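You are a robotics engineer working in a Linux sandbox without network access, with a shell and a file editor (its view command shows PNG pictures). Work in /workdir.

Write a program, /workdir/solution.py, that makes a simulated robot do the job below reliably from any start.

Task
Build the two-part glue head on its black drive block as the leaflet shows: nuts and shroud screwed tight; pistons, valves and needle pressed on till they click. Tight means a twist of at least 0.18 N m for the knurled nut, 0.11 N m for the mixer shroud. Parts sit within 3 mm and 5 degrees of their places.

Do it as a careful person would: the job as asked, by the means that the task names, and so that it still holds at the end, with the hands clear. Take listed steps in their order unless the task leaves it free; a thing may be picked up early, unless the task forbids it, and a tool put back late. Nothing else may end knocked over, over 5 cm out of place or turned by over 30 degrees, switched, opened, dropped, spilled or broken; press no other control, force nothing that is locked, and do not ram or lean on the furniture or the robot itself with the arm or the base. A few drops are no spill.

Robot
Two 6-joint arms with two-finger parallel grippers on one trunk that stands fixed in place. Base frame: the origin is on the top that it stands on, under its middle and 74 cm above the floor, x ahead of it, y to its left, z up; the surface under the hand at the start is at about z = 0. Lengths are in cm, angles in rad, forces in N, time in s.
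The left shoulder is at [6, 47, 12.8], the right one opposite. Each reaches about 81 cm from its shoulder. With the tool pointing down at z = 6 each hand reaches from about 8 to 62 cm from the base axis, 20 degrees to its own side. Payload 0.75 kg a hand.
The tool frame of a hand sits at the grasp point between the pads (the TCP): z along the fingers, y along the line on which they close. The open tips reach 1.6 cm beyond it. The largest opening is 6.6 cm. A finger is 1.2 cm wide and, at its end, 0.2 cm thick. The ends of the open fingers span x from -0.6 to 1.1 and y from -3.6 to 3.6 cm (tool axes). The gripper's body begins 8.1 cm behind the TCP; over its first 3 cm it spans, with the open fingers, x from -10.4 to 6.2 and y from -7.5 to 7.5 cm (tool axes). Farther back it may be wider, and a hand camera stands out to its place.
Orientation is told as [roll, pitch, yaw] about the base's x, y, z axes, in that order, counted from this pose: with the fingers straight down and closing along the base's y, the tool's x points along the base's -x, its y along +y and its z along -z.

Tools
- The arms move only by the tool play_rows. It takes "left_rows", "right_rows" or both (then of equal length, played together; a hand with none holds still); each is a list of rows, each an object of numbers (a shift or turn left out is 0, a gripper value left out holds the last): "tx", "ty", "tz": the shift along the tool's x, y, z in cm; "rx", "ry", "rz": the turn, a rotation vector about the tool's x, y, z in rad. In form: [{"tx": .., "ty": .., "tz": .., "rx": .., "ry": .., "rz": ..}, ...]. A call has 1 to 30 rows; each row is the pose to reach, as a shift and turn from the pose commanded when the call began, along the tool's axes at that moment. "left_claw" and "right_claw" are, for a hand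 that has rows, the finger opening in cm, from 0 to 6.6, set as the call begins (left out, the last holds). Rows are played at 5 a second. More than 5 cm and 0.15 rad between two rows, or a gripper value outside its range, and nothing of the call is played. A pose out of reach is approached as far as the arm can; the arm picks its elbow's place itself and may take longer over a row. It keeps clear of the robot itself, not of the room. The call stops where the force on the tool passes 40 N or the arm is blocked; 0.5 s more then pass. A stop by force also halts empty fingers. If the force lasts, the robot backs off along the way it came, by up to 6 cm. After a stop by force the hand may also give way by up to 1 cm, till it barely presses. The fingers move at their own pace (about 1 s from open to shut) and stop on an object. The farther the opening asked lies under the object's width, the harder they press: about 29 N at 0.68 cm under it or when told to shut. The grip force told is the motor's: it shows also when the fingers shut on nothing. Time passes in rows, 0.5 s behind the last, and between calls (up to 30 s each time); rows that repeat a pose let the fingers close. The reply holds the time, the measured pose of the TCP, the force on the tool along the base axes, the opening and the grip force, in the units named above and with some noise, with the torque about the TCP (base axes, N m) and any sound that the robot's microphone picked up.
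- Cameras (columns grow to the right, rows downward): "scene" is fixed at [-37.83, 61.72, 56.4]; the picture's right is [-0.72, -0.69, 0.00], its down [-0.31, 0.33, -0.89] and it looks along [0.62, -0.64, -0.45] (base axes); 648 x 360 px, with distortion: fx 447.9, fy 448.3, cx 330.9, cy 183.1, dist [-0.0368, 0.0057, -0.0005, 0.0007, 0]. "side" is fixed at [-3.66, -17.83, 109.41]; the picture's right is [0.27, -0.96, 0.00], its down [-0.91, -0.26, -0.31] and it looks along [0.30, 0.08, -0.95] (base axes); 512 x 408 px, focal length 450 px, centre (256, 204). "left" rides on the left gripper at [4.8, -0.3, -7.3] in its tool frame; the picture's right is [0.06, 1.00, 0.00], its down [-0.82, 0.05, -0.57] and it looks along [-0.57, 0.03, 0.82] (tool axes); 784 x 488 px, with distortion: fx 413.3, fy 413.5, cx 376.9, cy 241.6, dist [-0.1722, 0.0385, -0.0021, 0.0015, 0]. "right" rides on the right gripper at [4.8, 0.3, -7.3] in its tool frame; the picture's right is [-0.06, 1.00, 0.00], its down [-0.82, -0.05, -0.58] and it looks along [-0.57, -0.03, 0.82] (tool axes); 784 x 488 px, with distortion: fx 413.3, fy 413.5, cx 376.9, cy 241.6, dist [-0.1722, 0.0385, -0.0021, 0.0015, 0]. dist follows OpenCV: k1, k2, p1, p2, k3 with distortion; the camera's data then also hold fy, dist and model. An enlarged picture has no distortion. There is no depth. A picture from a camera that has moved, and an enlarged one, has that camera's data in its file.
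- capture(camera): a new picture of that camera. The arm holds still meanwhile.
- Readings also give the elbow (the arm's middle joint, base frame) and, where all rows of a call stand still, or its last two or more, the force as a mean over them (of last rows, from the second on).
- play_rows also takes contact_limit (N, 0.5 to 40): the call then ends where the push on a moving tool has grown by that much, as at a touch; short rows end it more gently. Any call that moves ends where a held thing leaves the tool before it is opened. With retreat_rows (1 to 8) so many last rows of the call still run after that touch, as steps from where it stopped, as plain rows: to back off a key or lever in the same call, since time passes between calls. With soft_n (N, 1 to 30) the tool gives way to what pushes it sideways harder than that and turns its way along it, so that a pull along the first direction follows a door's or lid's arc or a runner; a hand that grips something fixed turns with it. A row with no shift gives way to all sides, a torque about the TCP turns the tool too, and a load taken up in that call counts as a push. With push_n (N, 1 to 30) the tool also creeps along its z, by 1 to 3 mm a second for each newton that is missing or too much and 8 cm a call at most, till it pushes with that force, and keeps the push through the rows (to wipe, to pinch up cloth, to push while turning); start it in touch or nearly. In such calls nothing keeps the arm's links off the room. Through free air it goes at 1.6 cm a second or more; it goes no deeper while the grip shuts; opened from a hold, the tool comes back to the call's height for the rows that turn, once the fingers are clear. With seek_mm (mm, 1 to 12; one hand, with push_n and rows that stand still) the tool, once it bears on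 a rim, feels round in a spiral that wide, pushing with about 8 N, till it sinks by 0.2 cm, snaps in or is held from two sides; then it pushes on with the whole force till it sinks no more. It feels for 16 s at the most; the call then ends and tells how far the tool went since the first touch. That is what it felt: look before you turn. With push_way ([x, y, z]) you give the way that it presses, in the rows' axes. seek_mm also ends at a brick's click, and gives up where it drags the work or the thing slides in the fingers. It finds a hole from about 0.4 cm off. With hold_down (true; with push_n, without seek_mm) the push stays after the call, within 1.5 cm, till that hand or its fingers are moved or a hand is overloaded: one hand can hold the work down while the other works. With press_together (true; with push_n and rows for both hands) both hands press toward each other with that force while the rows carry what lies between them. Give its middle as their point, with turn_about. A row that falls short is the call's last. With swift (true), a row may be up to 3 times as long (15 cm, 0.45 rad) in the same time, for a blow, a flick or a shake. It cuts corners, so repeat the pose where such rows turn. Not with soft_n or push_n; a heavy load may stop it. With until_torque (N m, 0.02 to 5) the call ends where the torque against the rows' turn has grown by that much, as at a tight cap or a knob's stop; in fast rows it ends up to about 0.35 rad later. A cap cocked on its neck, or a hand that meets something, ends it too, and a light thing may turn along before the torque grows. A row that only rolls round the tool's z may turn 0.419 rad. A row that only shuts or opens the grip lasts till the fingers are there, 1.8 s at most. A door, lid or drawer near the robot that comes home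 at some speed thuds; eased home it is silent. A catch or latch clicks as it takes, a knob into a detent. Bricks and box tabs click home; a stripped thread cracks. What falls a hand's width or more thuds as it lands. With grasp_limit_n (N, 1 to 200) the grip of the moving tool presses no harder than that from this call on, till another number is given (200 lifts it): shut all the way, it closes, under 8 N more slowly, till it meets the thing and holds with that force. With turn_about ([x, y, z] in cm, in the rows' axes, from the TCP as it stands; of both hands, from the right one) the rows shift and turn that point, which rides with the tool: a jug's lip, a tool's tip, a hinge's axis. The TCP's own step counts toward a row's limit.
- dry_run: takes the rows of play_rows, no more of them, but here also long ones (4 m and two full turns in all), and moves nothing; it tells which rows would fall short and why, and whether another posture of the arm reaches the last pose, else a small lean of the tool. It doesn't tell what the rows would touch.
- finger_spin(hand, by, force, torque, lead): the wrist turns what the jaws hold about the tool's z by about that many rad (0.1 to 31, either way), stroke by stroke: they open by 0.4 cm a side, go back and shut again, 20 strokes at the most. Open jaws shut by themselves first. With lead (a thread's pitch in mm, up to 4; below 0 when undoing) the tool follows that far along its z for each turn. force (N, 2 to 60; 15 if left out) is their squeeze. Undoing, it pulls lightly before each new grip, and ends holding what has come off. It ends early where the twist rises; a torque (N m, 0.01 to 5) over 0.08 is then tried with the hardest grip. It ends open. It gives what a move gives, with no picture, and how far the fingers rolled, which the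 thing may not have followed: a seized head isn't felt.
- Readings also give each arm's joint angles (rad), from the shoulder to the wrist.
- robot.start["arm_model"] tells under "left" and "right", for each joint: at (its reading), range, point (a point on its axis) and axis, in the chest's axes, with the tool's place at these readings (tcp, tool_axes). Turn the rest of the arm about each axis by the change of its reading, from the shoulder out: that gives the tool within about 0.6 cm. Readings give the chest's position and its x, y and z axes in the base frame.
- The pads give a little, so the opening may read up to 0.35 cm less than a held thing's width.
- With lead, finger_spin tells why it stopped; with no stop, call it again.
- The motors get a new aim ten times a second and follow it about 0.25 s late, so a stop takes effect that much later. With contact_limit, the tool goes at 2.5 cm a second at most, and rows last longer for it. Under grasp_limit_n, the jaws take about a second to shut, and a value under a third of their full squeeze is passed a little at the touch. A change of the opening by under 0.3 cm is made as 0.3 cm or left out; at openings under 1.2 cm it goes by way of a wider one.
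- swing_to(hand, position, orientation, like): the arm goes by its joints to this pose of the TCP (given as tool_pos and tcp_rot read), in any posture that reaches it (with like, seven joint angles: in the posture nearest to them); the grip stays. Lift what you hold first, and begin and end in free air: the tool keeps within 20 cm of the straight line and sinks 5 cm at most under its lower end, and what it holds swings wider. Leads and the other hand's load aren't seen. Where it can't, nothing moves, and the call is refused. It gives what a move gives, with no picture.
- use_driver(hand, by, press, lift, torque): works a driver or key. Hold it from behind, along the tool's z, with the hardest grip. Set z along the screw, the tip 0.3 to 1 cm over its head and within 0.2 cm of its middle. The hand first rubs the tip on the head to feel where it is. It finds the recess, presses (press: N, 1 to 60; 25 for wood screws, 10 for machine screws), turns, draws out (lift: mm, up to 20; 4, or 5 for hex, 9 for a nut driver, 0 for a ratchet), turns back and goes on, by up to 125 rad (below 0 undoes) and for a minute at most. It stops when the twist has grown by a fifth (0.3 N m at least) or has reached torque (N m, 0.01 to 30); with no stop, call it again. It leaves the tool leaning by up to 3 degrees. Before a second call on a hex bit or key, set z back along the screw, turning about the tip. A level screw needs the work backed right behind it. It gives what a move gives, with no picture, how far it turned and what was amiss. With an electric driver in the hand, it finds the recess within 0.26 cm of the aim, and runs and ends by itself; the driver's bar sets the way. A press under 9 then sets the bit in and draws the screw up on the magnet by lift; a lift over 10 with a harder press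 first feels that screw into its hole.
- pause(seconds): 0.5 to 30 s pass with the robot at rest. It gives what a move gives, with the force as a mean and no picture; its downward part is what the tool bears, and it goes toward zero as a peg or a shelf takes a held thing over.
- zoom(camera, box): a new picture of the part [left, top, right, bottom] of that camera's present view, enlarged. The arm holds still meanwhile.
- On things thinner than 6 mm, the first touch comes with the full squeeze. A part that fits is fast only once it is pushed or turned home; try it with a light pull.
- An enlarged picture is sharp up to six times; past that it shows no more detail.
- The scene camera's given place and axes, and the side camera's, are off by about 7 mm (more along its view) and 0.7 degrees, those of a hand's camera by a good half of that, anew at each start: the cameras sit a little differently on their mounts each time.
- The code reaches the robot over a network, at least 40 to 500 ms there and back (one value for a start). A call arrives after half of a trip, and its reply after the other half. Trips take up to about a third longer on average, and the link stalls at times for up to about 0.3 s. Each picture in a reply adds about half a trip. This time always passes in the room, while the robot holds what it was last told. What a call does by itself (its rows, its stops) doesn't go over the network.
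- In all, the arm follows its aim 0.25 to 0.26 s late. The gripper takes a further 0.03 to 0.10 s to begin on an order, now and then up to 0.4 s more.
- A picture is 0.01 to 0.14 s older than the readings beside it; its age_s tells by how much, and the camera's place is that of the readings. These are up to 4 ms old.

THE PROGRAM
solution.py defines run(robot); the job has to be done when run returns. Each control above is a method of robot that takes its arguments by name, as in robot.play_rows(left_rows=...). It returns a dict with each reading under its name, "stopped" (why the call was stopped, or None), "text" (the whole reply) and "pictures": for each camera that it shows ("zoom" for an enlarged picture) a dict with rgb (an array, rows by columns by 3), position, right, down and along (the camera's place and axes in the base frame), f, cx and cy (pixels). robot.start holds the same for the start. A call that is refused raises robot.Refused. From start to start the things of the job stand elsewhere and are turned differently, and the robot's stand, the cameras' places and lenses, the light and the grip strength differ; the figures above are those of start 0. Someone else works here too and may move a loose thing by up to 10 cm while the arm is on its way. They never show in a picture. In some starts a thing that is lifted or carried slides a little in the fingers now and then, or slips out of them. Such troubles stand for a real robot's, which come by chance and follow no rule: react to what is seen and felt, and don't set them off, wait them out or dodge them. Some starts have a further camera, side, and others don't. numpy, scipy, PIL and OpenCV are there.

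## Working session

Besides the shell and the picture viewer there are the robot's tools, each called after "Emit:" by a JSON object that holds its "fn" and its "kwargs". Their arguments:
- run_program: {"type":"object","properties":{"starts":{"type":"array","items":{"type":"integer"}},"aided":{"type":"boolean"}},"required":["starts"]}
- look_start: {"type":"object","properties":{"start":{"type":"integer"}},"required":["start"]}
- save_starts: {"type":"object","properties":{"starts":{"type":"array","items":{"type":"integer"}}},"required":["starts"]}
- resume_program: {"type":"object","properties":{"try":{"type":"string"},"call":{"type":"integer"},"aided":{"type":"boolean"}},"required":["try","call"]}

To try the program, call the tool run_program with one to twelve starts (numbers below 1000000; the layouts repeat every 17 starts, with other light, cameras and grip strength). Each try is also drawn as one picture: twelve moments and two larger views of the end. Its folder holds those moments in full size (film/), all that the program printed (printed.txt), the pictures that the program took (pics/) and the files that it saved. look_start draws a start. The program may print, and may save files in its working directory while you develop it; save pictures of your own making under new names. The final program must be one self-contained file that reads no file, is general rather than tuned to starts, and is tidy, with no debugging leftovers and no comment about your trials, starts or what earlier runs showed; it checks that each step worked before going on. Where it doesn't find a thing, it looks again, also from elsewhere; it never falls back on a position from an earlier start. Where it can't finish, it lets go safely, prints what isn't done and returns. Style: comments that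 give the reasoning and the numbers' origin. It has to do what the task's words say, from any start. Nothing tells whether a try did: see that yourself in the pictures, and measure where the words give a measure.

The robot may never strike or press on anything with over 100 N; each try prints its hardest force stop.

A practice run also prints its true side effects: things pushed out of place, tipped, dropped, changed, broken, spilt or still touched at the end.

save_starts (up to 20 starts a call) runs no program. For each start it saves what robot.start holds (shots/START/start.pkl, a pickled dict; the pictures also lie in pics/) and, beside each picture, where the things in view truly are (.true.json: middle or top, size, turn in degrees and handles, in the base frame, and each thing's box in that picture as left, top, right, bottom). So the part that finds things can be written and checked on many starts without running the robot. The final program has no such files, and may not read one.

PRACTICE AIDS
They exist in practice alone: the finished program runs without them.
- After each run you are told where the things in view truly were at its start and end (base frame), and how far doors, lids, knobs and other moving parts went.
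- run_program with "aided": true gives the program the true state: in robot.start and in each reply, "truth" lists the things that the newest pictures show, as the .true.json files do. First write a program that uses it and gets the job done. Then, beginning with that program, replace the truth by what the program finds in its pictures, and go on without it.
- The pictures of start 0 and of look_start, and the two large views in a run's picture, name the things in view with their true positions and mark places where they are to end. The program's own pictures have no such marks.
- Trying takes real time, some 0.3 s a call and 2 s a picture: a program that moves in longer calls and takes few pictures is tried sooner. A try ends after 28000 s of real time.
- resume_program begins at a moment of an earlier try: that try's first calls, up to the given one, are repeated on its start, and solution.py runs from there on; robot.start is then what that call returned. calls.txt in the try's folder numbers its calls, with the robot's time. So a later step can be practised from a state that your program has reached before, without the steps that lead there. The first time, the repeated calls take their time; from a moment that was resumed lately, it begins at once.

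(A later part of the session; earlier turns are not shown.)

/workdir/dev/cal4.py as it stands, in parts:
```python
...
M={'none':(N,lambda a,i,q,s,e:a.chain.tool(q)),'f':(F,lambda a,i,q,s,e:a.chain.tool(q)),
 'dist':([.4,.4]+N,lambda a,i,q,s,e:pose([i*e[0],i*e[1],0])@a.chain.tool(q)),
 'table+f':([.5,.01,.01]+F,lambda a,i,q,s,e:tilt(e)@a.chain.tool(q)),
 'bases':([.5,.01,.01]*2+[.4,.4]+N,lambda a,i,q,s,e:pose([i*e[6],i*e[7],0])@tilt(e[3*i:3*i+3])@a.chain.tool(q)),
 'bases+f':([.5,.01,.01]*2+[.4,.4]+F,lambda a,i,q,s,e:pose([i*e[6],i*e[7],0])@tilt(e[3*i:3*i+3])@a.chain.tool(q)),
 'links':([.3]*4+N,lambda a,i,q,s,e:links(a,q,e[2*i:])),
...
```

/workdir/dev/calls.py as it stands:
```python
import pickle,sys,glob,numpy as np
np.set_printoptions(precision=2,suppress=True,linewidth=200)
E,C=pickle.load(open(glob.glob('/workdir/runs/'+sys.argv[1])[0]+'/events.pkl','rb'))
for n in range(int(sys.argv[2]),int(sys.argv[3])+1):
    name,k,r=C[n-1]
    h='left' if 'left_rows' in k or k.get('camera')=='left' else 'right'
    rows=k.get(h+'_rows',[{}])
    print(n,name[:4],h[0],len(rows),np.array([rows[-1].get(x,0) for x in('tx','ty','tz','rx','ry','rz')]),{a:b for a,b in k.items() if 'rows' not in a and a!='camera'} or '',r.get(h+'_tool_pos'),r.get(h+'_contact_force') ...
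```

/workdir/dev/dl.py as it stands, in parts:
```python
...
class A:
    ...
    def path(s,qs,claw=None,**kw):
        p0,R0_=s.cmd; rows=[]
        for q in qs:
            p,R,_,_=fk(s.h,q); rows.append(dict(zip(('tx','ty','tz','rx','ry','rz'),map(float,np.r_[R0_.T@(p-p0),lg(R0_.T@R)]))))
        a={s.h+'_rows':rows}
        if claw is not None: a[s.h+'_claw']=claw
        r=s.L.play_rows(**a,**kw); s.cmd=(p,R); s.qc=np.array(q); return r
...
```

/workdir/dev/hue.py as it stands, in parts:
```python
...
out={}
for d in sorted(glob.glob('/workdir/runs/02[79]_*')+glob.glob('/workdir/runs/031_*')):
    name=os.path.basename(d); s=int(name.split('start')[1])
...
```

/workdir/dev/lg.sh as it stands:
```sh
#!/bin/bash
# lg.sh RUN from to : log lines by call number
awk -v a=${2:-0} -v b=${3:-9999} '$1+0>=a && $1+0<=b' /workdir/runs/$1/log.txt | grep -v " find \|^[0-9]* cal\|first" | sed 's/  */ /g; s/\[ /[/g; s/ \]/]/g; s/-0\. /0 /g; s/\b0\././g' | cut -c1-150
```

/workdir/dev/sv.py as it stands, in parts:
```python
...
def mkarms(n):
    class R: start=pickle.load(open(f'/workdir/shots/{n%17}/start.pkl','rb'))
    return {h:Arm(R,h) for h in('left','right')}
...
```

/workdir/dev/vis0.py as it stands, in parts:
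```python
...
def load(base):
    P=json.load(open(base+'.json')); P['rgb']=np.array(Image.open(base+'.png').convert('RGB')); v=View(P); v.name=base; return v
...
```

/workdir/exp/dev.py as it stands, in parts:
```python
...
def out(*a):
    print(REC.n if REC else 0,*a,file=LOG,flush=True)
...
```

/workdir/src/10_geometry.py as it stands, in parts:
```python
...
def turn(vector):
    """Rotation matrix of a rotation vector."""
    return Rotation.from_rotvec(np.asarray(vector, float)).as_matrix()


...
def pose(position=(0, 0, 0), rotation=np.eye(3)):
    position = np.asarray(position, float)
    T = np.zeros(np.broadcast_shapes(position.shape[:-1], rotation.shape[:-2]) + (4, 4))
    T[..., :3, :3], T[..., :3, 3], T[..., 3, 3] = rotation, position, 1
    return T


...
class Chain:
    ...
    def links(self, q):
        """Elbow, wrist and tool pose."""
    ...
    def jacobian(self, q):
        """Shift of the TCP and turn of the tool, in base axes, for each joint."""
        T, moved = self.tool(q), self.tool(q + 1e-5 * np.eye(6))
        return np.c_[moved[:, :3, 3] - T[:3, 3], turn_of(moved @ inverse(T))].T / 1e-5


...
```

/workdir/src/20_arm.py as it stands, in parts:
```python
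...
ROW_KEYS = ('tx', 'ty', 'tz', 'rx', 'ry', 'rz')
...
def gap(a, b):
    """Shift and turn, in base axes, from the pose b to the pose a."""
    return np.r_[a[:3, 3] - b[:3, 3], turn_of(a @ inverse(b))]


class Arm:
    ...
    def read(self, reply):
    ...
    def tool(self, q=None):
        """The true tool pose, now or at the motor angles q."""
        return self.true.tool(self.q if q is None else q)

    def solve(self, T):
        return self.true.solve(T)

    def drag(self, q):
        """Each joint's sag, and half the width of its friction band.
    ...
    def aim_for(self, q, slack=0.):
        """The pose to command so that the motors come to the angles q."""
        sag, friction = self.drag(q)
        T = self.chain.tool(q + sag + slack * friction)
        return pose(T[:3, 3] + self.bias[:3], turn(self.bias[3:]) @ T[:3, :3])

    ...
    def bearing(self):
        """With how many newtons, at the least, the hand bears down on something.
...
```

```bash
cd /workdir; cat dev/ev.py dev/aim.py dev/cr.py dev/ft.py
```

```text
"""offline access to a run's events and pictures"""
from sv import *
import os
KINDS.update({k.name:k for k in(BLOCK,POST,STAND)})
class Run:
    def __init__(s,name):
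        s.d=glob.glob(f'/workdir/runs/{name}')[0]; s.E,s.calls=pickle.load(open(s.d+'/events.pkl','rb'))
        fs=sorted((f for f in glob.glob(s.d+'/pics/*.png') if not os.path.basename(f).startswith('000')),key=lambda f:int(os.path.basename(f).split('_')[0]))
        s.files=dict(zip([i+1 for i,c in enumerate(s.calls) if c[0] in('capture','zoom')],fs))
    def event(s,n,what=None): return [e for e in s.E if e[1]['n']==n and e[0]!='creep' and (what is None or e[0]==what)][-1]
    def view(s,n,cal=None):
        st=s.event(n)[1]; c=st if cal is None else [e[1] for e in s.E if e[1].get('side')==st['side'] and e[1]['n']>=cal][0]
        a=mkarms(0)[st['side']]; a.true=Chain(a.side); a.true.offsets,a.true.upper,a.true.fore,a.true.shoulder=c['true']; a.mount=c['mount']
        v=loadview(a,s.files[n],st['opening']); v.things=[Thing(KINDS[k],p) for k,p in st['things']]; v.truth=st['truth']; return v
    def show(s,n,k=1,what=None,box=None,key='pose'):
        v=s.view(n); T=[Thing(KINDS[e[2]['kind']],e[2][key]) for e in s.E if e[1]['n']==n and e[0] not in('picture','creep') and (what is None or e[0]==what)]
        im=draw(v,T,k=k); cv2.putText(im,str(n),(5,20),0,.7,(255,0,255),2)
        return im if box is None else im[int(box[1]*k):int(box[3]*k),int(box[0]*k):int(box[2]*k)]
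if __name__=='__main__':
    r=Run(sys.argv[1]); mont([r.show(int(n)) for n in sys.argv[4:]],'/tmp/a.png',int(sys.argv[2]),float(sys.argv[3]))
"""replays the commanded pose of a run: aim.py RUN a b"""
from ev import *
def replay(r,n0):
    A=mkarms(0); out=[]
    st=pickle.load(open(f'/workdir/shots/0/start.pkl','rb'))
    for a in A.values(): a.aim=None
    for n,(name,k,rep) in enumerate(r.calls,1):
        if name!='play_rows': continue
        side='left' if 'left_rows' in k else 'right'; a=A[side]; q0=a.q.copy(); rep=dict(rep); a.read(rep); row=k[side+'_rows'][-1]
        if a.aim is None: a.aim=a.aim_for(a.q); continue
        a.aim=a.aim@pose([row.get(x,0) for x in ROW_KEYS[:3]],turn(np.array([row.get(x,0) for x in ROW_KEYS[3:]],float)))
        if rep.get('stopped'): a.aim=a.chain.tool(a.q)
        sag,fr=a.drag(a.q); qa=a.chain.solve(a.aim)
        out.append((n,side,len(k[side+'_rows']),a.q.copy(),qa-a.q-sag,fr,a.q-q0,gap(a.aim,a.aim_for(a.q)),a.bearing(),rep['clock'],bool(rep.get('stopped'))))
    return out
if __name__=='__main__':
    for n,side,rows,q,lead,fr,dq,g,B,t,s in replay(Run(sys.argv[1]),0):
        if int(sys.argv[2])<=n<=int(sys.argv[3]): print(n,side[0],rows,'lead',(lead*1000).round().astype(int),'dq',(dq*1000).round().astype(int),'gap',g[:3].round(1),'B%.0f'%B)
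from ev import *
r=Run(sys.argv[1]); a,b=int(sys.argv[2]),int(sys.argv[3])
for e in r.E:
    if e[0]=='creep' and a<=e[1]['n']<=b:
        n=e[1]['n']; m,B,bias=e[2]; c=[c for c in r.calls[:n] if c[0]=='play_rows'][-1]; side='left' if 'left_rows' in c[1] else 'right'
        print(n,'miss',m[:3],np.degrees(m[3:]).round(1),'B %.0f'%B,'bias',bias[:3],np.degrees(bias[3:]).round(1),np.delete(c[2][side+'_joint angles'],2).round(3).tolist(),len(c[1][side+'_rows']))
"""offline finder test on the survey views of finished runs: ft.py 'PAT' [kind]"""
from ev import *
def survey_views(r):
    pics=[e for e in r.E if e[0]=='picture']
    first=[e for e in r.E if e[0]=='before'][0][1]['n'] if any(e[0]=='before' for e in r.E) else 10**6
    V=[]
    for e in pics:
        n=e[1]['n']
        if n>=first: break
        try: v=r.view(n,cal=first)
        except IndexError: v=r.view(n,cal=[p[1]['n'] for p in pics if p[1]['side']==e[1]['side']][-1])
        v.n=n; V.append(v)
    things=r.view(first).things
    T={}
    for v in V:
        for o in v.truth: T[(o['name'],tuple(round(x) for x in o['centre']))]=o
    return V,things,list(T.values())
if __name__=='__main__':
  for d in sorted(sum((glob.glob('/workdir/runs/'+p) for p in sys.argv[1].split()),[])):
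    r=Run(os.path.basename(d)); V,things,T=survey_views(r)
    block=[t for t in things if t.kind is BLOCK][0]; A=align(block)
    V=[v for v in V if v.pose[2,3]>28][:15]
    for t in things:
        if t.kind is LEAFLET: t.margin=1.
    out=[]
    for k in TO_FIND[2:]:
        if len(sys.argv)>2 and sys.argv[2] not in k.name or k.name in[o[0] for o in out]: continue
        known=[t for t in things if t.kind not in TO_FIND[TO_FIND.index(k):]]
        true=[carry(A,o['centre']) for o in T if o['name']==k.name]
        fits=find(k,V,known)
        ok=[min(np.linalg.norm(Thing(k,f.pose).middle-c) for c in true)<.6 for f in fits]
        good=[max([f.score for f in fits if np.linalg.norm(Thing(k,f.pose).middle-c)<.6],default=0) for c in true]
        far=[f.score for f in fits if min(np.linalg.norm(Thing(k,f.pose).middle-c) for c in true)>1.5]
        out.append((k.name,min(good),max(far,default=0)))
    print(d[-11:],len(V),' '.join('%s %.2f/%.2f%s'%(n.split()[-1][:4] if 'pist' not in n else n[:3],g,b,'!'*int(g<max(b+.1,.75))) for n,g,b in out),flush=True)
```

```bash
cd /workdir; dev/lg.sh 031_start33 303 322; grep " find " runs/031_start33/log.txt | tail -6; python3 dev/calls.py 031_start33 308 314
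```

```text
303 DONE knurled nut 525.9
303 PLAN knurled nut [28.06 -38.51 1.03] right lean 0 cost 1.1 (.5 .6) seat
306 before q .68 a 43 [.02 .01 -.03] [. . -.] err [-.01 .13 -.1] tilt 0/0 
310 gripped 2.5 [-.05 -.04 .08] B 1
312 ! stopped in row 1 (right hand): the held thing left the tool; the commanded pose is now the measured one
312 TROUBLE Trouble('the hand was stopped on its way')
313 TROUBLE Lost('it slipped out of the fingers')
315 PLAN knurled nut [26.4 -35.38 1.02] right lean 0 cost 1.4 (.6 .8) seat
317 before q .29 a 43 [.05 .12 -.] [0 . .] err [.07 .18 -.08] tilt 0/180 
317 TROUBLE Lost('it is not where it was')
319 PLAN knurled nut [26.14 -35.29 1.02] right lean 0 cost 1.8 (1.0 .8) seat
321 before q .30 a 43 [.31 .02 .01] [0 . .] err [.06 .17 -.07] tilt 0/180 
321 TROUBLE Lost('it is not where it was')
337 find knurled nut 
339 find knurled nut [ 26.55 -35.33] z1.0 c0.71 q0.60 s0.96; [ 26.32 -35.3 ] z-1.0 c0.79 q0.59 s0.90
341 find knurled nut 
343 find knurled nut [ 26.27 -35.16] z1.0 c0.84 q0.63 s1.05; [ 26.35 -35.3 ] z-1.0 c0.82 q0.58 s0.91
345 find knurled nut 
347 find knurled nut [ 26.36 -35.24] z1.0 c0.82 q0.81 s1.22; [ 26.35 -35.3 ] z-1.0 c0.82 q0.62 s0.95
308 play r 2 [-0.04 -0.1   0.2  -0.   -0.    0.01]  [28.13, -38.59, 2.85] [-0.4, 0.3, 3.7] 4.49  
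309 play r 2 [-0.06 -0.15  0.16  0.01 -0.   -0.01]  [28.23, -38.6, 2.7] [-0.8, 0.8, 2.5] 4.49  
310 play r 5 [0. 0. 0. 0. 0. 0.] {'right_claw': 0.0, 'grasp_limit_n': 200} [28.16, -38.66, 2.63] [-2.9, 0.5, 1.9] 2.5  
311 play r 2 [-0.47  0.12 -3.26 -0.   -0.02 -0.  ]  [28.15, -38.7, 5.16] [0.4, 1.0, -6.8] 2.62  
312 play r 13 [-6.2  29.36 -9.84 -0.02  0.01 -0.82]  [28.15, -38.69, 5.86] [-3.4, 0.0, -0.9] 0.0 stopped in row 1 (right hand): the held thing left the tool; the commanded pose is now the measured one 
313 play r 2 [-0.47  0.08 -2.71 -0.   -0.02 -0.  ]  [28.33, -38.6, 8.1] [0.2, 0.4, -6.4] 0.0  
314 play r 17 [  1.65   1.04 -13.92   0.49   0.33  -1.81] {'right_claw': 6.6} [26.41, -38.48, 21.98] [1.5, 0.1, -5.2] 6.58  
```

```bash
cd /workdir; (OMP_NUM_THREADS=1 timeout 560 python3 dev/ft.py '031_start28 031_start33 031_start19' > /tmp/ft1.txt 2>&1 &) ; python3 dev/ev.py 031_start33 2 0.8 317 321 ; echo
```

```text
(no output)
```

View /tmp/a.png

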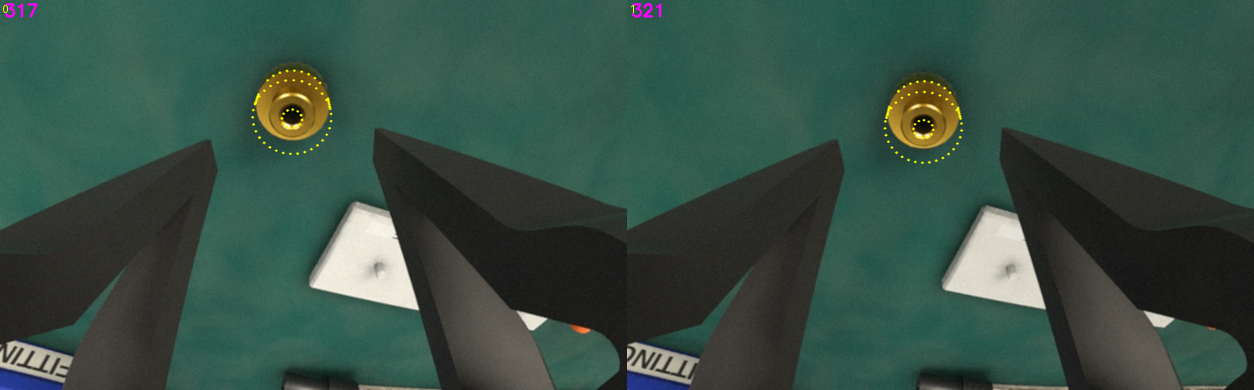

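```bash
cd /workdir; cat > dev/lead.py <<'EOF'
"""collects joint leads of free-air calls: lead.py PATS -> dev/lead.pkl"""
from ev import *
rows=[]
for d in sorted(sum((glob.glob('/workdir/runs/'+p) for p in sys.argv[1].split()),[])):
    E,calls=pickle.load(open(d+'/events.pkl','rb'))
    A=mkarms(0); hist={}
    for a in A.values(): a.aim=None
    for n,(name,k,rep) in enumerate(calls,1):
        if name!='play_rows': continue
        side='left' if 'left_rows' in k else 'right'; a=A[side]; q0=a.q.copy(); rep=dict(rep); a.read(rep)
        if a.aim is None: a.aim=a.aim_for(a.q); hist[side]=[a.chain.solve(a.aim)]; a.valid=False; continue
        R=np.array([[row.get(x,0) for x in ROW_KEYS] for row in k[side+'_rows']],float)
        aims=a.aim@pose(R[:,:3],turn(R[:,3:])); a.aim=aims[-1]; qs=a.chain.solve(aims)
        if rep.get('stopped'): a.aim=a.chain.tool(a.q); hist[side]=[a.q.copy()]; a.valid=True; continue
        hist[side]+=list(qs); H=np.array(hist[side][-60:])
        # travel of the command since it last turned round
        run=np.zeros(6)
        for j in range(6):
            dq=np.diff(H[:,j])[::-1]; dq=dq[np.abs(dq)>1e-5]
            if len(dq):
                s=np.sign(dq[0]); m=np.flatnonzero(np.sign(dq)!=s); run[j]=dq[:m[0] if len(m) else None].sum()
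        rows.append(dict(run=os.path.basename(d),n=n,side=side,q=a.q.copy(),lead=qs[-1]-a.q,trav=run,last=H[-1]-H[-2],nrows=len(R),B=a.bearing(),opening=a.opening,valid=a.valid,dq=a.q-q0,force=a.force,torque=a.torque))
pickle.dump(rows,open('/workdir/dev/lead.pkl','wb')); print(len(rows),sum(r['valid'] for r in rows))
EOF
OMP_NUM_THREADS=1 python3 dev/lead.py '031_* 030_*'; cat /tmp/ft1.txt
```

```text
031_start19 15 mani 1.48/0.80 barr 1.06/0.49 barr 1.09/0.50 nut 1.20/0.55 valv 0.93/0.29 shro 0.84/0.55 lar 1.12/0.55 tube 1.12/0.77 sma 1.10/-0.10 need 1.08/0.32
Traceback (most recent call last):
  File "/workdir/dev/ft.py", line 20, in <module>
    r=Run(os.path.basename(d)); V,things,T=survey_views(r)
                                           ~~~~~~~~~~~~^^^
  File "/workdir/dev/ft.py", line 13, in survey_views
    things=r.view(first).things
           ~~~~~~^^^^^^^
  File "/workdir/dev/ev.py", line 12, in view
    st=s.event(n)[1]; c=st if cal is None else [e[1] for e in s.E if e[1].get('side')==st['side'] and e[1]['n']>=cal][0]
       ~~~~~~~^^^
  File "/workdir/dev/ev.py", line 10, in event
    def event(s,n,what=None): return [e for e in s.E if e[1]['n']==n and e[0]!='creep' and (what is None or e[0]==what)][-1]
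                                     ~~~~~~~~~~~~~~~~~~~~~~~~~~~~~~~~~~~~~~~~~~~~~~~~~~~~~~~~~~~~~~~~~~~~~~~~~~~~~~~~~~~^^^^
IndexError: list index out of rangeTraceback (most recent call last):
  File "/workdir/dev/lead.py", line 5, in <module>
    E,calls=pickle.load(open(d+'/events.pkl','rb'))
                        ~~~~^^^^^^^^^^^^^^^^^^^^^^
FileNotFoundError: [Errno 2] No such file or directory: '/workdir/runs/030_start0/events.pkl'
```

```bash
cd /workdir; cat > dev/lead2.py <<'EOF'
from ev import *
def replay(calls,mode):
    A=mkarms(0); out=[]
    for a in A.values(): a.aim=None
    for n,(name,k,rep) in enumerate(calls,1):
        if name!='play_rows': continue
        side='left' if 'left_rows' in k else 'right'; a=A[side]; M=a.chain.tool(a.q); a.read(dict(rep))
        if a.aim is None: a.aim=a.aim_for(a.q); a.valid=False; continue
        r=np.array([k[side+'_rows'][-1].get(x,0) for x in ROW_KEYS],float)
        Ax=a.aim[:3,:3] if mode==0 else M[:3,:3]
        Ar=M[:3,:3] if mode==1 else a.aim[:3,:3]
        a.aim=pose(a.aim[:3,3]+Ax@r[:3],turn(Ar@r[3:])@a.aim[:3,:3])
        if rep.get('stopped'): a.aim=a.chain.tool(a.q); a.valid=True; continue
        if a.bearing()<3: out.append(np.r_[gap(a.aim,a.aim_for(a.q)),a.valid,n])
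    return np.array(out)
for d in sorted(glob.glob('/workdir/runs/031_*'))[:6]:
    E,calls=pickle.load(open(d+'/events.pkl','rb'))
    for mode in 0,1,2:
        g=replay(calls,mode); print(d[-7:],mode,g[:,:3].std(0).round(2),np.degrees(g[:,3:6].std(0)).round(2),g[:,6].mean().round(2))
EOF
OMP_NUM_THREADS=1 python3 dev/lead2.py;  OMP_NUM_THREADS=1 python3 dev/lead.py '031_*'
```

```text
start19 0 [0.4  0.45 0.55] [0.53 0.75 0.59] 0.0
start19 1 [0.74 0.58 4.15] [7.07 4.7  3.26] 0.0
start19 2 [0.74 0.58 4.15] [0.53 0.75 0.59] 0.0
start22 0 [0.27 0.34 0.72] [0.79 0.77 0.73] 0.38
start22 1 [0.34 0.85 2.7 ] [3.32 3.   1.88] 0.38
start22 2 [0.34 0.85 2.7 ] [0.79 0.77 0.73] 0.38
start23 0 [0.33 0.33 0.65] [0.82 0.59 0.97] 0.55
start23 1 [0.64 0.54 1.61] [2.93 1.74 1.46] 0.55
start23 2 [0.64 0.54 1.61] [0.82 0.59 0.97] 0.55
start25 0 [0.34 0.27 0.66] [1.25 0.42 0.67] 0.55
start25 1 [0.29 0.53 1.65] [3.26 2.52 1.85] 0.55
start25 2 [0.29 0.53 1.65] [1.25 0.42 0.67] 0.55
start26 0 [0.32 0.21 0.62] [0.96 0.35 0.96] 0.52
start26 1 [0.57 0.5  1.12] [3.91 2.61 1.1 ] 0.52
start26 2 [0.57 0.5  1.12] [0.96 0.35 0.96] 0.52
start27 0 [0.27 0.2  0.81] [0.99 0.77 0.65] 0.46
start27 1 [0.49 0.57 2.15] [2.08 1.76 1.14] 0.46
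start27 2 [0.49 0.57 2.15] [0.99 0.77 0.65] 0.46
5214 2402
```

```bash
cd /workdir; cat > dev/lead3.py <<'EOF'
from ev import *
rows=[r for r in pickle.load(open('/workdir/dev/lead.pkl','rb')) if r['valid'] and r['B']<3 and np.isfinite(r['lead']).all() and np.isfinite(r['trav']).all()]
A=mkarms(0)
def moments(r):
    ch=A[r['side']].chain; e,w,T=ch.links(r['q']+np.r_[np.zeros((1,6)),1e-4*np.eye(6)])
    h=np.c_[e[:,2],w[:,2],T[:,2,3],T[:,2,0]*10]
    return (h[1:]-h[0])/1e-2   # joint x feature (m)
M=np.array([moments(r) for r in rows]); L=np.array([r['lead'] for r in rows])*1000; TR=np.array([r['trav'] for r in rows])*1000; LAST=np.array([r['last'] for r in rows])*1000
key=np.array([r['run']+r['side'] for r in rows])
for j in range(6):
    m=np.abs(TR[:,j])>60; s=np.sign(TR[m,j]); mm=M[m,j]; g=np.abs(mm@[1,.3,1.2,0])
    old=21*(mm@[1,.3,1.2,0])+s*[1.6,3+11*g,6.5,3.2,3.6,1.8][j]
    F=np.c_[mm,s,s*g,np.ones(m.sum()),LAST[m,j]]; c=np.linalg.lstsq(F,L[m,j],rcond=1e-6)[0]
    print(j,m.sum(),'old %.1f new %.1f'%((L[m,j]-old).std(),(L[m,j]-F@c).std()),c.round(2))
    if j in(1,2,4):
        for k in sorted(set(key[m])):
            i=key[m]==k
            if i.sum()>25:
                G=np.c_[mm[i]@[1,.3,1.2,0],s[i],np.ones(i.sum())]; c=np.linalg.lstsq(G,L[m,j][i],rcond=1e-6)[0]; print('    ',k[-12:],i.sum(),c.round(1),(L[m,j][i]-G@c).std().round(1))
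EOF
OMP_NUM_THREADS=1 python3 dev/lead3.py
```

```text
0 314 old 7.8 new 6.9 [ 0.   -0.    0.   -0.    3.68  0.    0.83 -0.16]
1 898 old 9.7 new 9.5 [23.25 27.58  2.15 12.23  2.09 11.92  8.03  0.06]
     _start22left 42 [27.6  9.7 27.9] 6.6
     start23right 88 [  2.6  12.2 -14.7] 7.9
     _start25left 64 [29.4 12.1 15.2] 7.7
     start25right 46 [ 5.9 12.2 -2. ] 4.7
     start26right 105 [19.3 14.   5.4] 9.3
     _start27left 46 [23.6  8.7 23.8] 7.9
     start27right 26 [29.  12.4 12.2] 2.7
     _start29left 39 [14.4 10.  13.5] 5.5
     start29right 74 [10.6 11.8  0.8] 3.9
     start30right 101 [ 5.5  9.6 -3.1] 7.7
     start31right 82 [13.4  9.6  3.4] 8.3
     _start32left 63 [30.6 13.1 15.3] 6.9
     start32right 78 [11.5 12.4 -6.6] 7.0
2 951 old 12.6 new 12.3 [  0.    11.75  37.43 -27.18   3.48   1.6   16.5    0.05]
     _start22left 86 [-113.     3.7  -56.5] 10.7
     start23right 78 [78.7  8.3 34.8] 6.9
     _start25left 73 [-58.6   5.2 -20.8] 16.2
     start25right 53 [8.6 8.3 0.9] 5.1
     start26right 81 [6.5 4.  9.8] 9.3
     _start27left 74 [-80.3   7.4 -41.9] 9.2
     _start29left 45 [-20.   10.  -13.9] 6.8
     start29right 62 [23.4  6.4 12.9] 5.7
     start30right 95 [-7.8  7.  -6.2] 11.0
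     start31right 82 [23.9  7.6 16. ] 7.3
     _start32left 54 [-36.8   1.7 -10.6] 12.7
     start32right 87 [62.8  4.  37.5] 12.2
3 254 old 9.5 new 9.3 [  0.    -0.    18.89 -24.13   6.22 -22.45  -5.37   0.01]
4 1128 old 10.5 new 10.1 [ 0.    0.    3.25 12.64  1.37 24.91 -3.19  0.05]
     _start22left 99 [62.3  2.8  3.3] 6.0
     start23right 102 [-105.3    5.3   -0.6] 6.1
     _start25left 82 [32.1  2.1  2.2] 8.8
     start25right 61 [8.7 4.7 1.6] 5.1
     start26right 113 [ -3.3   3.4 -19.2] 6.4
     _start27left 82 [84.9  3.6  4. ] 5.5
     start27right 31 [26.   6.2 -2. ] 3.5
     _start29left 50 [26.8  4.4 -0.9] 3.7
     start29right 80 [12.8  3.7 -2.1] 6.1
     start30right 120 [3.8 2.2 2.8] 9.1
     start31right 106 [-18.2   6.8  -1.1] 7.0
     _start32left 49 [18.4  0.5 -1.4] 6.5
     start32right 86 [-61.6   4.1  -7.3] 6.8
5 901 old 20.2 new 19.3 [ 0.    0.   -0.   72.92  7.35  0.    4.02  0.  ]
```

```bash
cd /workdir; cat > dev/lead4.py <<'EOF'
from ev import *
allrows=pickle.load(open('/workdir/dev/lead.pkl','rb'))
A=mkarms(0)
# segments: between stops
seg=[];last={}
stops={}
for d in sorted(glob.glob('/workdir/runs/031_*')):
    E,calls=pickle.load(open(d+'/events.pkl','rb'))
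    for side in A: stops[os.path.basename(d),side]=[n for n,(nm,k,rep) in enumerate(calls,1) if nm=='play_rows' and side+'_rows' in k and rep.get('stopped')]
rows=[r for r in allrows if r['B']<3 and np.isfinite(r['lead']).all() and np.isfinite(r['trav']).all() and r['opening']>0]
for r in rows: r['seg']=(r['run'],r['side'],int(np.searchsorted(stops[r['run'],r['side']],r['n'])))
def moments(r):
    ch=A[r['side']].chain; e,w,T=ch.links(r['q']+np.r_[np.zeros((1,6)),1e-4*np.eye(6)])
    h=np.c_[e[:,2],w[:,2],T[:,2,3],T[:,2,0]*10]
    return (h[1:]-h[0])/1e-2
def JE(r):
    ch=A[r['side']].chain; J=ch.jacobian(r['q']); p=ch.tool(r['q'])[:3,3]-[25,0,10]
    G=np.eye(6); G[:3,3:]=np.cross(np.eye(3),p).T
    return np.linalg.solve(J,G)
M=np.array([moments(r) for r in rows]); L=np.array([r['lead'] for r in rows]); TR=np.array([r['trav'] for r in rows]); G=np.array([JE(r) for r in rows])
segs=sorted({r['seg'] for r in rows}); S=np.array([segs.index(r['seg']) for r in rows])
ok=(np.abs(TR)>.05)&(np.array([r['q'][4] for r in rows])>.5)[:,None]; sg=np.sign(TR)
g=np.abs(M@[1,.3,1.2,0]); old=.021*(M@[1,.3,1.2,0])+sg*(np.array([1.6,3,6.5,3.2,3.6,1.8])+g*[0,11,0,0,0,0])/1000
model=old.copy()
for it in range(30):
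    Ef=np.zeros_like(L); Es=[]
    for s in range(len(segs)):
        i=S==s; m=ok[i]; a=G[i][m]; b=(L-model)[i][m]
        e=np.linalg.lstsq(np.r_[a/.004,np.diag(1/np.repeat([1,.03],3))],np.r_[b/.004,np.zeros(6)],rcond=None)[0]; Ef[i]=G[i]@e; Es.append(e)
    if it==0: print('old model, no E',[(1000*(L-old)[ok[:,j],j].std()).round(1) for j in range(6)],'with E',[(1000*(L-old-Ef)[ok[:,j],j].std()).round(1) for j in range(6)])
    C=[]
    for j in range(6):
        F=np.c_[M[:,j],sg[:,j],sg[:,j]*g[:,j]]; m=ok[:,j]; c=np.linalg.lstsq(np.r_[F[m],np.eye(6)*.05],np.r_[(L-Ef)[m,j],np.zeros(6)],rcond=1e-6)[0]; model[:,j]=F@c; C.append(c)
print('new',[(1000*(L-model-Ef)[ok[:,j],j].std()).round(1) for j in range(6)]); print((np.array(C)*1000).round(1))
for s,e in zip(segs,Es):
    if (S==segs.index(s)).sum()>60: print(s,(S==segs.index(s)).sum(),e[:3].round(2),np.degrees(e[3:]).round(1))
pickle.dump((rows,L-model-Ef,ok),open('/tmp/res.pkl','wb'))
EOF
OMP_NUM_THREADS=1 python3 dev/lead4.py
```

```text
old model, no E [np.float64(7.8), np.float64(12.2), np.float64(15.4), np.float64(11.6), np.float64(9.9), np.float64(14.7)] with E [np.float64(3.6), np.float64(4.5), np.float64(5.8), np.float64(4.3), np.float64(4.6), np.float64(7.9)]
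new [np.float64(3.6), np.float64(4.3), np.float64(5.6), np.float64(4.0), np.float64(4.5), np.float64(6.9)]
[[  0.    0.    0.    0.    2.3   0. ]
 [ 15.2  20.7  15.4  -7.    3.7  11.7]
 [  0.    9.2  15.1   7.4   4.    9.6]
 [  0.    0.   42.2 -24.3   3.5   7.1]
 [  0.    0.   26.4 -13.9   3.7   2.2]
 [  0.    0.    0.   10.2   5.6   0. ]]
('031_start19', 'left', 0) 184 [1.05 0.65 0.15] [ 0.5 -2.   0.7]
('031_start19', 'right', 0) 88 [ 0.47 -0.19  0.76] [ 0.3 -1.1  0.1]
('031_start22', 'left', 0) 133 [0.04 0.41 0.11] [ 0.3 -0.5 -0.4]
('031_start22', 'left', 2) 83 [-0.12  0.16 -0.98] [ 1.2  0.6 -1.1]
('031_start22', 'right', 0) 145 [ 0.48 -0.12  0.39] [ 0.1 -1.1  0.3]
('031_start23', 'left', 0) 150 [0.53 0.16 0.24] [-0.2 -0.7  0.5]
('031_start23', 'right', 1) 74 [-0.06 -0.18 -0.72] [-0.9  0.2 -0.8]
('031_start23', 'right', 2) 163 [ 0.6  -0.32 -0.66] [-0.7 -0.  -1.7]
('031_start25', 'left', 0) 147 [ 0.39  0.05 -0.84] [0.9 0.2 0.2]
('031_start25', 'left', 1) 137 [-0.4   0.25 -0.76] [ 1.   0.3 -1.1]
('031_start25', 'right', 0) 73 [0.41 0.22 0.18] [ 0.1  0.2 -0.1]
('031_start26', 'left', 0) 154 [ 0.38  0.01 -0.75] [0.7 0.3 0.2]
('031_start26', 'right', 0) 78 [0.3  0.27 0.25] [ 0.2  0.1 -0.2]
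('031_start26', 'right', 1) 185 [ 0.58 -0.13 -0.76] [-0.4 -0.2 -1.6]
('031_start27', 'left', 0) 168 [ 0.5  -0.06  0.76] [-0.6 -0.9 -0.1]
('031_start27', 'left', 2) 107 [ 0.03  0.23 -0.93] [ 1.1  0.3 -1.1]
('031_start27', 'right', 0) 75 [ 0.36 -0.06  0.31] [-0.1 -1.   0.3]
('031_start29', 'left', 0) 140 [ 0.37 -0.06 -0.02] [ 0.2 -0.2 -0.1]
('031_start29', 'left', 1) 83 [-0.1   0.11 -0.92] [ 1.   0.5 -0.5]
('031_start29', 'right', 0) 99 [-0.07  0.26  0.21] [0.  0.3 0. ]
('031_start29', 'right', 1) 142 [-0.04 -0.25 -0.88] [-1.1  0.2 -0.4]
('031_start30', 'left', 0) 224 [ 0.12 -0.11  0.47] [-0.5 -0.7 -0.2]
('031_start30', 'right', 0) 125 [0.51 0.48 0.25] [ 0.1 -0.2 -0. ]
('031_start30', 'right', 2) 159 [-0.1  -0.19 -0.9 ] [-1.3  0.3  0.1]
('031_start31', 'left', 0) 118 [ 0.33 -0.13 -0.27] [ 0.4 -0.1  0. ]
('031_start31', 'right', 0) 129 [0.22 0.21 0.45] [ 0.3  0.1 -0.2]
('031_start31', 'right', 1) 81 [ 0.23 -0.33 -0.91] [-1.   0.2 -1.2]
('031_start31', 'right', 2) 137 [-0.11 -0.34 -1.06] [-1.1  0.4 -0.6]
('031_start32', 'left', 0) 101 [ 0.4  -0.08 -0.04] [ 0.3 -0.3 -0.1]
('031_start32', 'left', 2) 81 [-0.07  0.23 -0.81] [ 1.   0.2 -0.1]
('031_start32', 'right', 0) 114 [-0.02  0.36  0.34] [0.1 0.2 0.1]
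('031_start32', 'right', 1) 139 [ 0.22 -0.13 -0.77] [-0.7  0.1 -1.3]
('031_start33', 'left', 0) 68 [ 0.35 -0.13 -0.48] [ 0.3 -0.3  0.2]
('031_start33', 'right', 0) 108 [0.2  0.33 0.17] [ 0.1 -0.2  0.1]
```

```bash
cd /workdir; cat > dev/lead5.py <<'EOF'
"""prediction error at the end of each free move under several ways of keeping the aim"""
from ev import *
def data(calls):
    A=mkarms(0); out={s:[] for s in A}; sl={s:np.zeros(6) for s in A}; prev={}
    for a in A.values(): a.aim=None
    for n,(name,k,rep) in enumerate(calls,1):
        if name!='play_rows': continue
        side='left' if 'left_rows' in k else 'right'; a=A[side]; q0=a.q.copy(); a.read(dict(rep))
        R=np.array([[row.get(x,0) for x in ROW_KEYS] for row in k[side+'_rows']],float); steps=pose(R[:,:3],turn(R[:,3:]))
        if a.aim is None: a.aim=a.aim_for(a.q); out[side].append(dict(kind='init',q=a.q.copy())); continue
        qs=a.chain.solve(np.r_[[a.aim],a.aim@steps]); a.aim=a.aim@steps[-1]
        for dq in np.nan_to_num(np.diff(qs,axis=0)): sl[side]=np.clip(sl[side]+dq/a.drag(a.q)[1],-1,1)
        if rep.get('stopped'): a.aim=a.aim_for(a.q); sl[side]=np.zeros(6); out[side].append(dict(kind='stop',q=a.q.copy())); continue
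        out[side].append(dict(kind='move',step=steps[-1],q=a.q.copy(),slack=sl[side].copy(),free=a.bearing()<3 and side+'_claw' not in k or len(R)>8 and 'tx' in k[side+'_rows'][0],dist=np.linalg.norm(R[-1,:3])+10*np.linalg.norm(R[-1,3:5]),n=n))
    return out
f='/tmp/lead5.pkl'
if not os.path.exists(f): pickle.dump([(s,x) for d in sorted(glob.glob('/workdir/runs/031_*')) for s,x in data(pickle.load(open(d+'/events.pkl','rb'))[1]).items()],open(f,'wb'))
D=pickle.load(open(f,'rb')); A=mkarms(0)
def run(gain,stopmode,keep,FR):
    err=[]
    for side,seq in D:
        a=A[side]
        def model(q,slack):
            sag,fr=a.drag(q); return a.chain.tool(q+sag+slack*fr*FR)
        for e in seq:
            if e['kind']!='move':
                aim=model(e['q'],0) if stopmode or e['kind']=='init' else a.chain.tool(e['q']); bias=np.zeros(6); cnt=0; since=0; continue
            aim=aim@e['step']; since+=1
            if not e['free']: continue
            M=model(e['q'],e['slack']); r=gap(aim,M)
            long=e['dist']>8
            pred=bias*(keep if long else 1)
            err.append(np.r_[r-pred,e['dist'],cnt,since]); bias=r
            if long or since==1:
                k=gain(cnt); cnt+=1
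                aim=pose(aim[:3,3]-k*r[:3],turn(-k*r[3:])@aim[:3,:3]); bias=r*(1-k)
    err=np.array(err); rms=lambda x:np.sqrt((x**2).mean(0)).round(2)
    L=err[:,6]>15; S=(err[:,6]<=8)&(err[:,6]>1.5)
    return 'long',rms(err[L,:3]),np.degrees(np.sqrt((err[L,3:6]**2).mean(0))).round(2),'p99',np.percentile(np.linalg.norm(err[L,:3],axis=1),99).round(2),'short',rms(err[S,:3]),'first',rms(err[err[:,8]==1,:3])
one=np.ones(6)
print('now     ',*run(lambda n:0,0,1,one))
print('stopfix ',*run(lambda n:0,1,1,one))
print('rigid   ',*run(lambda n:1,1,1,one))
for fl in .15,.3:
  for keep in 0,.5: print('mean',fl,keep,*run(lambda n:max(1/(n+1.5),fl),1,keep,one))
print('fr',*run(lambda n:max(1/(n+1.5),.2),1,0,np.array([1.4,1.1,1,1.1,1,3])))
EOF
OMP_NUM_THREADS=1 python3 dev/lead5.py
```

```text
now      long [0.33 0.22 0.38] [0.27 0.29 0.3 ] p99 1.38 short [0.11 0.14 0.37] first [0.11 0.18 0.66]
stopfix  long [0.32 0.21 0.3 ] [0.27 0.29 0.3 ] p99 1.31 short [0.11 0.13 0.37] first [0.1  0.14 0.28]
rigid    long [0.18 0.17 0.22] [0.27 0.29 0.3 ] p99 0.8 short [0.1  0.13 0.37] first [0.1  0.14 0.28]
mean 0.15 0 long [0.15 0.13 0.17] [0.23 0.23 0.3 ] p99 0.75 short [0.1  0.13 0.37] first [0.1  0.14 0.28]
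mean 0.15 0.5 long [0.15 0.14 0.18] [0.23 0.24 0.27] p99 0.79 short [0.1  0.13 0.37] first [0.1  0.14 0.28]
mean 0.3 0 long [0.15 0.14 0.17] [0.23 0.23 0.3 ] p99 0.74 short [0.1  0.13 0.37] first [0.1  0.14 0.28]
mean 0.3 0.5 long [0.15 0.14 0.18] [0.23 0.25 0.27] p99 0.79 short [0.1  0.13 0.37] first [0.1  0.14 0.28]
fr long [0.15 0.13 0.17] [0.24 0.22 0.29] p99 0.76 short [0.11 0.13 0.38] first [0.1  0.13 0.24]
```

```bash
cd /workdir; cat >> dev/lead5.py <<'EOF'
print()
R=[]
for side,seq in D:
    a=A[side]; prev=None
    for e in seq:
        if e['kind']!='move': aim=a.aim_for(e['q']); bias=np.zeros(6); prev=None; continue
        aim=aim@e['step']
        r=gap(aim,a.aim_for(e['q'],e['slack']))
        if e['free']:
            if prev is not None and prev['free'] and 1<e['dist']<=8:
                dz=a.chain.tool(e['q'])[2,3]-a.chain.tool(prev['q'])[2,3]
                R.append([dz,*(r-bias)[:3],e['dist'],np.abs(e['slack']-prev['slack'])[1:3].max()])
            bias=r
        prev=e
R=np.array(R)
for lo,hi in(-9,-2),(-2,-1),(-1,0),(0,1),(1,2),(2,9):
    m=(R[:,0]>lo)&(R[:,0]<=hi); print(lo,hi,m.sum(),np.percentile(R[m,3],[2,16,50,84,98]).round(2),'xy',np.percentile(np.hypot(*R[m,1:3].T),[50,90,98]).round(2))
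EOF
OMP_NUM_THREADS=1 python3 dev/lead5.py | tail -7
```

```text
-9 -2 179 [-0.24 -0.12  0.    0.1   0.39] xy [0.11 0.22 0.31]
-2 -1 76 [-0.29 -0.1   0.03  0.27  0.43] xy [0.11 0.22 0.3 ]
-1 0 171 [-0.5  -0.22 -0.01  0.11  0.33] xy [0.1  0.22 0.4 ]
0 1 40 [-0.42 -0.14 -0.    0.09  0.58] xy [0.09 0.23 0.29]
1 2 26 [-0.31 -0.2  -0.07  0.07  0.54] xy [0.13 0.22 0.24]
2 9 5 [-0.51 -0.33 -0.06  0.47  1.16] xy [0.21 0.33 0.39]
```

```bash
cd /workdir; grep -H "left the tool\|slipped" runs/02[79]_*/log.txt runs/031_*/log.txt | grep -v "is now the m.*xx" | sed 's/runs.//; s/log.txt//' | cut -c1-110; echo; for f in runs/029_*/log.txt runs/031_*/log.txt; do awk -v f=$f '/PLAN/{k=$3" "$4} /press|down|shove/{l=$0} /seated/{ if (k ~ /piston/ && l!="") print substr(f,6,11),k,l; l=""} /DONE/{l=""}' $f; done | sed 's/  */ /g' | cut -c1-130
```

```text
027_start1/:412    ! stopped in row 4 (right hand): the held thing left the tool; the commanded pose is now th
027_start1/:413 TROUBLE Lost('it slipped out of the fingers')
027_start3/:438    ! stopped in row 10 (right hand): the held thing left the tool; the commanded pose is now t
027_start3/:439 TROUBLE Lost('it slipped out of the fingers')
027_start6/:555    ! stopped in row 18 (right hand): the held thing left the tool; the commanded pose is now t
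031_start25/:298    ! stopped in row 1 (right hand): the held thing left the tool; the commanded pose is now t
031_start25/:299 TROUBLE Lost('it slipped out of the fingers')
031_start25/:311    ! stopped in row 2 (right hand): the held thing left the tool; the commanded pose is now t
031_start25/:312 TROUBLE Lost('it slipped out of the fingers')
031_start27/:468    ! stopped in row 5 (right hand): the held thing left the tool; the commanded pose is now t
031_start27/:469 TROUBLE Lost('it slipped out of the fingers')
031_start32/:235    ! stopped in row 4 (left hand): the held thing left the tool; the commanded pose is now th
031_start32/:236 TROUBLE Lost('it slipped out of the fingers')
031_start32/:245    ! stopped in row 4 (left hand): the held thing left the tool; the commanded pose is now th
031_start32/:246 TROUBLE Lost('it slipped out of the fingers')
031_start33/:312    ! stopped in row 1 (right hand): the held thing left the tool; the commanded pose is now t
031_start33/:313 TROUBLE Lost('it slipped out of the fingers')

029_start10 large piston 115 press 12 [-0.03 -0.03 -0.01] [-0.2 -0.2] B 15 2.58 
031_start19 large piston 130 press 12 [ 0.18 -0.17 0.63] [-0.7 -0.5] B 18 2.58 
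```

```bash
cd /workdir; for f in runs/029_*/log.txt runs/031_*/log.txt; do awk -v f=$f '/PLAN/{k=$3 substr($4,1,1)} /seated/{ print k,$4,$NF}' $f; done | python3 -c "
import sys,collections,numpy as np
D=collections.defaultdict(list)
for l in sys.stdin:
    k,q,c=l.split(); D[k].append((float(q),float(c)))
for k,v in D.items(): v=np.array(v); print(k,len(v),'q',np.sort(v[:,0])[:5],np.median(v[:,0]),'c',np.sort(v[:,1])[:5],np.median(v[:,1]))
"; dev/lg.sh 031_start19 118 150; dev/lg.sh 031_start25 285 325
```

```text
largep 12 q [0.21 0.22 0.26 0.27 0.27] 0.3 c [0.29 0.38 0.4  0.43 0.46] 0.495
resinb 15 q [0.61 0.61 0.61 0.62 0.63] 0.65 c [0.42 0.42 0.45 0.48 0.55] 0.58
hardenerb 14 q [0.62 0.63 0.63 0.64 0.64] 0.655 c [0.61 0.64 0.67 0.73 0.73] 0.79
manifold[ 14 q [0.34 0.38 0.4  0.43 0.44] 0.47 c [0.87 0.87 0.88 0.88 0.88] 0.91
knurledn 27 q [0.54 0.54 0.55 0.57 0.57] 0.63 c [0.91 0.94 0.94 0.94 0.94] 0.97
checkv 6 q [0.63 0.63 0.64 0.65 0.65] 0.645 c [0.61 0.61 0.64 0.64 0.64] 0.64
mixert 14 q [0.25 0.28 0.32 0.34 0.34] 0.36 c [0.94 0.97 0.97 0.97 0.97] 0.97
mixers 14 q [0.44 0.46 0.48 0.49 0.49] 0.505 c [0.87 0.91 0.91 0.95 0.95] 0.95
125 entry [-.08 .02 1.2] [.9 .4] B 0 2.58 
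126 entry [.01 .06 .81] [1.3 .4] B -0 2.58 
127 down [-.01 -.02 .81] [-.1 -.1] B -3 2.58 
128 shove [.09 -.1 .73] [-.1 -.3] B 12 2.58 
129 press 9 [.15 -.16 .66] [-.3 -.3] B 14 2.58 
130 press 12 [.18 -.17 .63] [-.7 -.5] B 18 2.58 
135 seated q .27 a 70 [.05 -.07 .62] [-1.7 .8 .] err [-.73 1.46 1.63] tilt 2/90 c .48
135 TROUBLE Lost('it is not on its seat')
139 seated q .21 a 71 [.15 .04 -.] [-.3 1.5 .] err [-.61 1.55 1.01] tilt 2/90 c .29
285 twist 38.31 tw .34 [-.08 .06 .21] 2.44
288 DONE knurled nut 508.4
288 PLAN knurled nut [14.72 -5.95 1.03] right lean -12 cost 3.8 (2.1 .6) seat
291 before q .71 a 45 [.04 .12 -.04] [. . -.] err [.03 .16 -.11] tilt 0/0 
296 gripped 2.44 [-.07 -.01 .01] B 1
298 ! stopped in row 1 (right hand): the held thing left the tool; the commanded pose is now the measured one
298 TROUBLE Trouble('the hand was stopped on its way')
299 TROUBLE Lost('it slipped out of the fingers')
301 PLAN knurled nut [14.54 -10.82 1.02] right lean -12 cost 2.4 (1.1 .7) seat
303 before q .36 a 46 [-.18 .12 -.] [0 . -.] err [-.06 .19 -.08] tilt 0/180 
310 gripped 2.46 [.03 .1 -.13] B 1
311 ! stopped in row 2 (right hand): the held thing left the tool; the commanded pose is now the measured one
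312 TROUBLE Lost('it slipped out of the fingers')
314 PLAN knurled nut [12.02 -13. 1.03] right lean -55 cost 5.1 (2.3 1.1) seat
316 before q .62 a 48 [.11 .03 .07] [. -2. -3.1] err [.03 .09 -.1] tilt 58/59 
320 gripped 2.46 [-.05 .03 .08] B 1
323 in hand q .66 a 45 [. -.03 -.16] [.3 -1.3 -.4] err [.17 .1 -.21] tilt 1/0 
323 anchor q .54 a 15 [-.08 -.04 -.] [. -.1 -.] 
```

```bash
cd /workdir; dev/lg.sh 029_start10 112 130; grep seated runs/031_start19/log.txt | cut -c1-130; python3 dev/ev.py 031_start19 2 0.8 135 139
```

```text
112 entry [.03 .01 1.01] [1.3 .7] B 1 2.58 
113 down [.03 -.01 .57] [-.1 -.2] B -7 2.58 
114 press 9 [-.01 -.03 .01] [-.2 -.2] B 3 2.58 
115 press 12 [-.03 -.03 -.01] [-.2 -.2] B 15 2.58 
116 ! heard: snap
120 seated q .66 a 66 [-.03 . -.4] [-.8 -.3 -.] err [-.03 .01 -.09] tilt 1/0 c .97
126 push 7 [.04 .06 -.05] [.3 -.2] B 10 .0 
127 push 10 [.03 .06 -.06] [.3 -.2] B 15 .0 
128 push 13 [.03 .05 -.06] [. -.3] B 18 .0 
129 push 16 [.03 .05 -.06] [. -.3] B 21 .0 
130 push 19 [.03 .05 -.06] [.3 -.3] B 23 .0 
135   seated q 0.27 a 70 [ 0.05 -0.07  0.62] [-1.7  0.8  0. ] err [-0.73  1.46  1.63] tilt 2/90 c 0.48
139   seated q 0.21 a 71 [ 0.15  0.04 -0.  ] [-0.3  1.5  0. ] err [-0.61  1.55  1.01] tilt 2/90 c 0.29
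185   seated q 0.32 a 93 [ 0.03 -0.09  0.99] [ 1.6  0.3 -0. ] err [-0.76  1.39  2.  ] tilt 2/90 c 0.71
191   seated q 0.29 a 71 [0.18 0.11 0.09] [-1.2  0.4 -0. ] err [-0.6   1.64  1.1 ] tilt 1/90 c 0.40
237   seated q 0.31 a 86 [-0.11 -0.08 -0.11] [-1.3 -0.2  0. ] err [-0.9   1.45  0.9 ] tilt 1/90 c 0.51
280   seated q 0.27 a 84 [-0.2   0.01  0.26] [-0.8 -0.1  0. ] err [-0.99  1.53  1.27] tilt 1/90 c 0.43
326   seated q 0.36 a 90 [ 0.09 -0.06  1.09] [ 2.3  0.8 -0. ] err [-0.69  1.41  2.1 ] tilt 2/90 c 0.66
332   seated q 0.26 a 71 [0.16 0.07 0.1 ] [ 0.1 -0.  -0. ] err [-0.63  1.57  1.11] tilt 0/90 c 0.38
376   seated q 0.22 a 61 [-0.04 -0.02 -0.25] [ 0.7 -0.5  0. ] err [-0.83  1.47  0.76] tilt 1/90 c 0.46
423   seated q 0.31 a 85 [ 0.04 -0.21  0.91] [ 2.4  0.2 -0. ] err [-0.74  1.26  1.92] tilt 2/90 c 0.58
```

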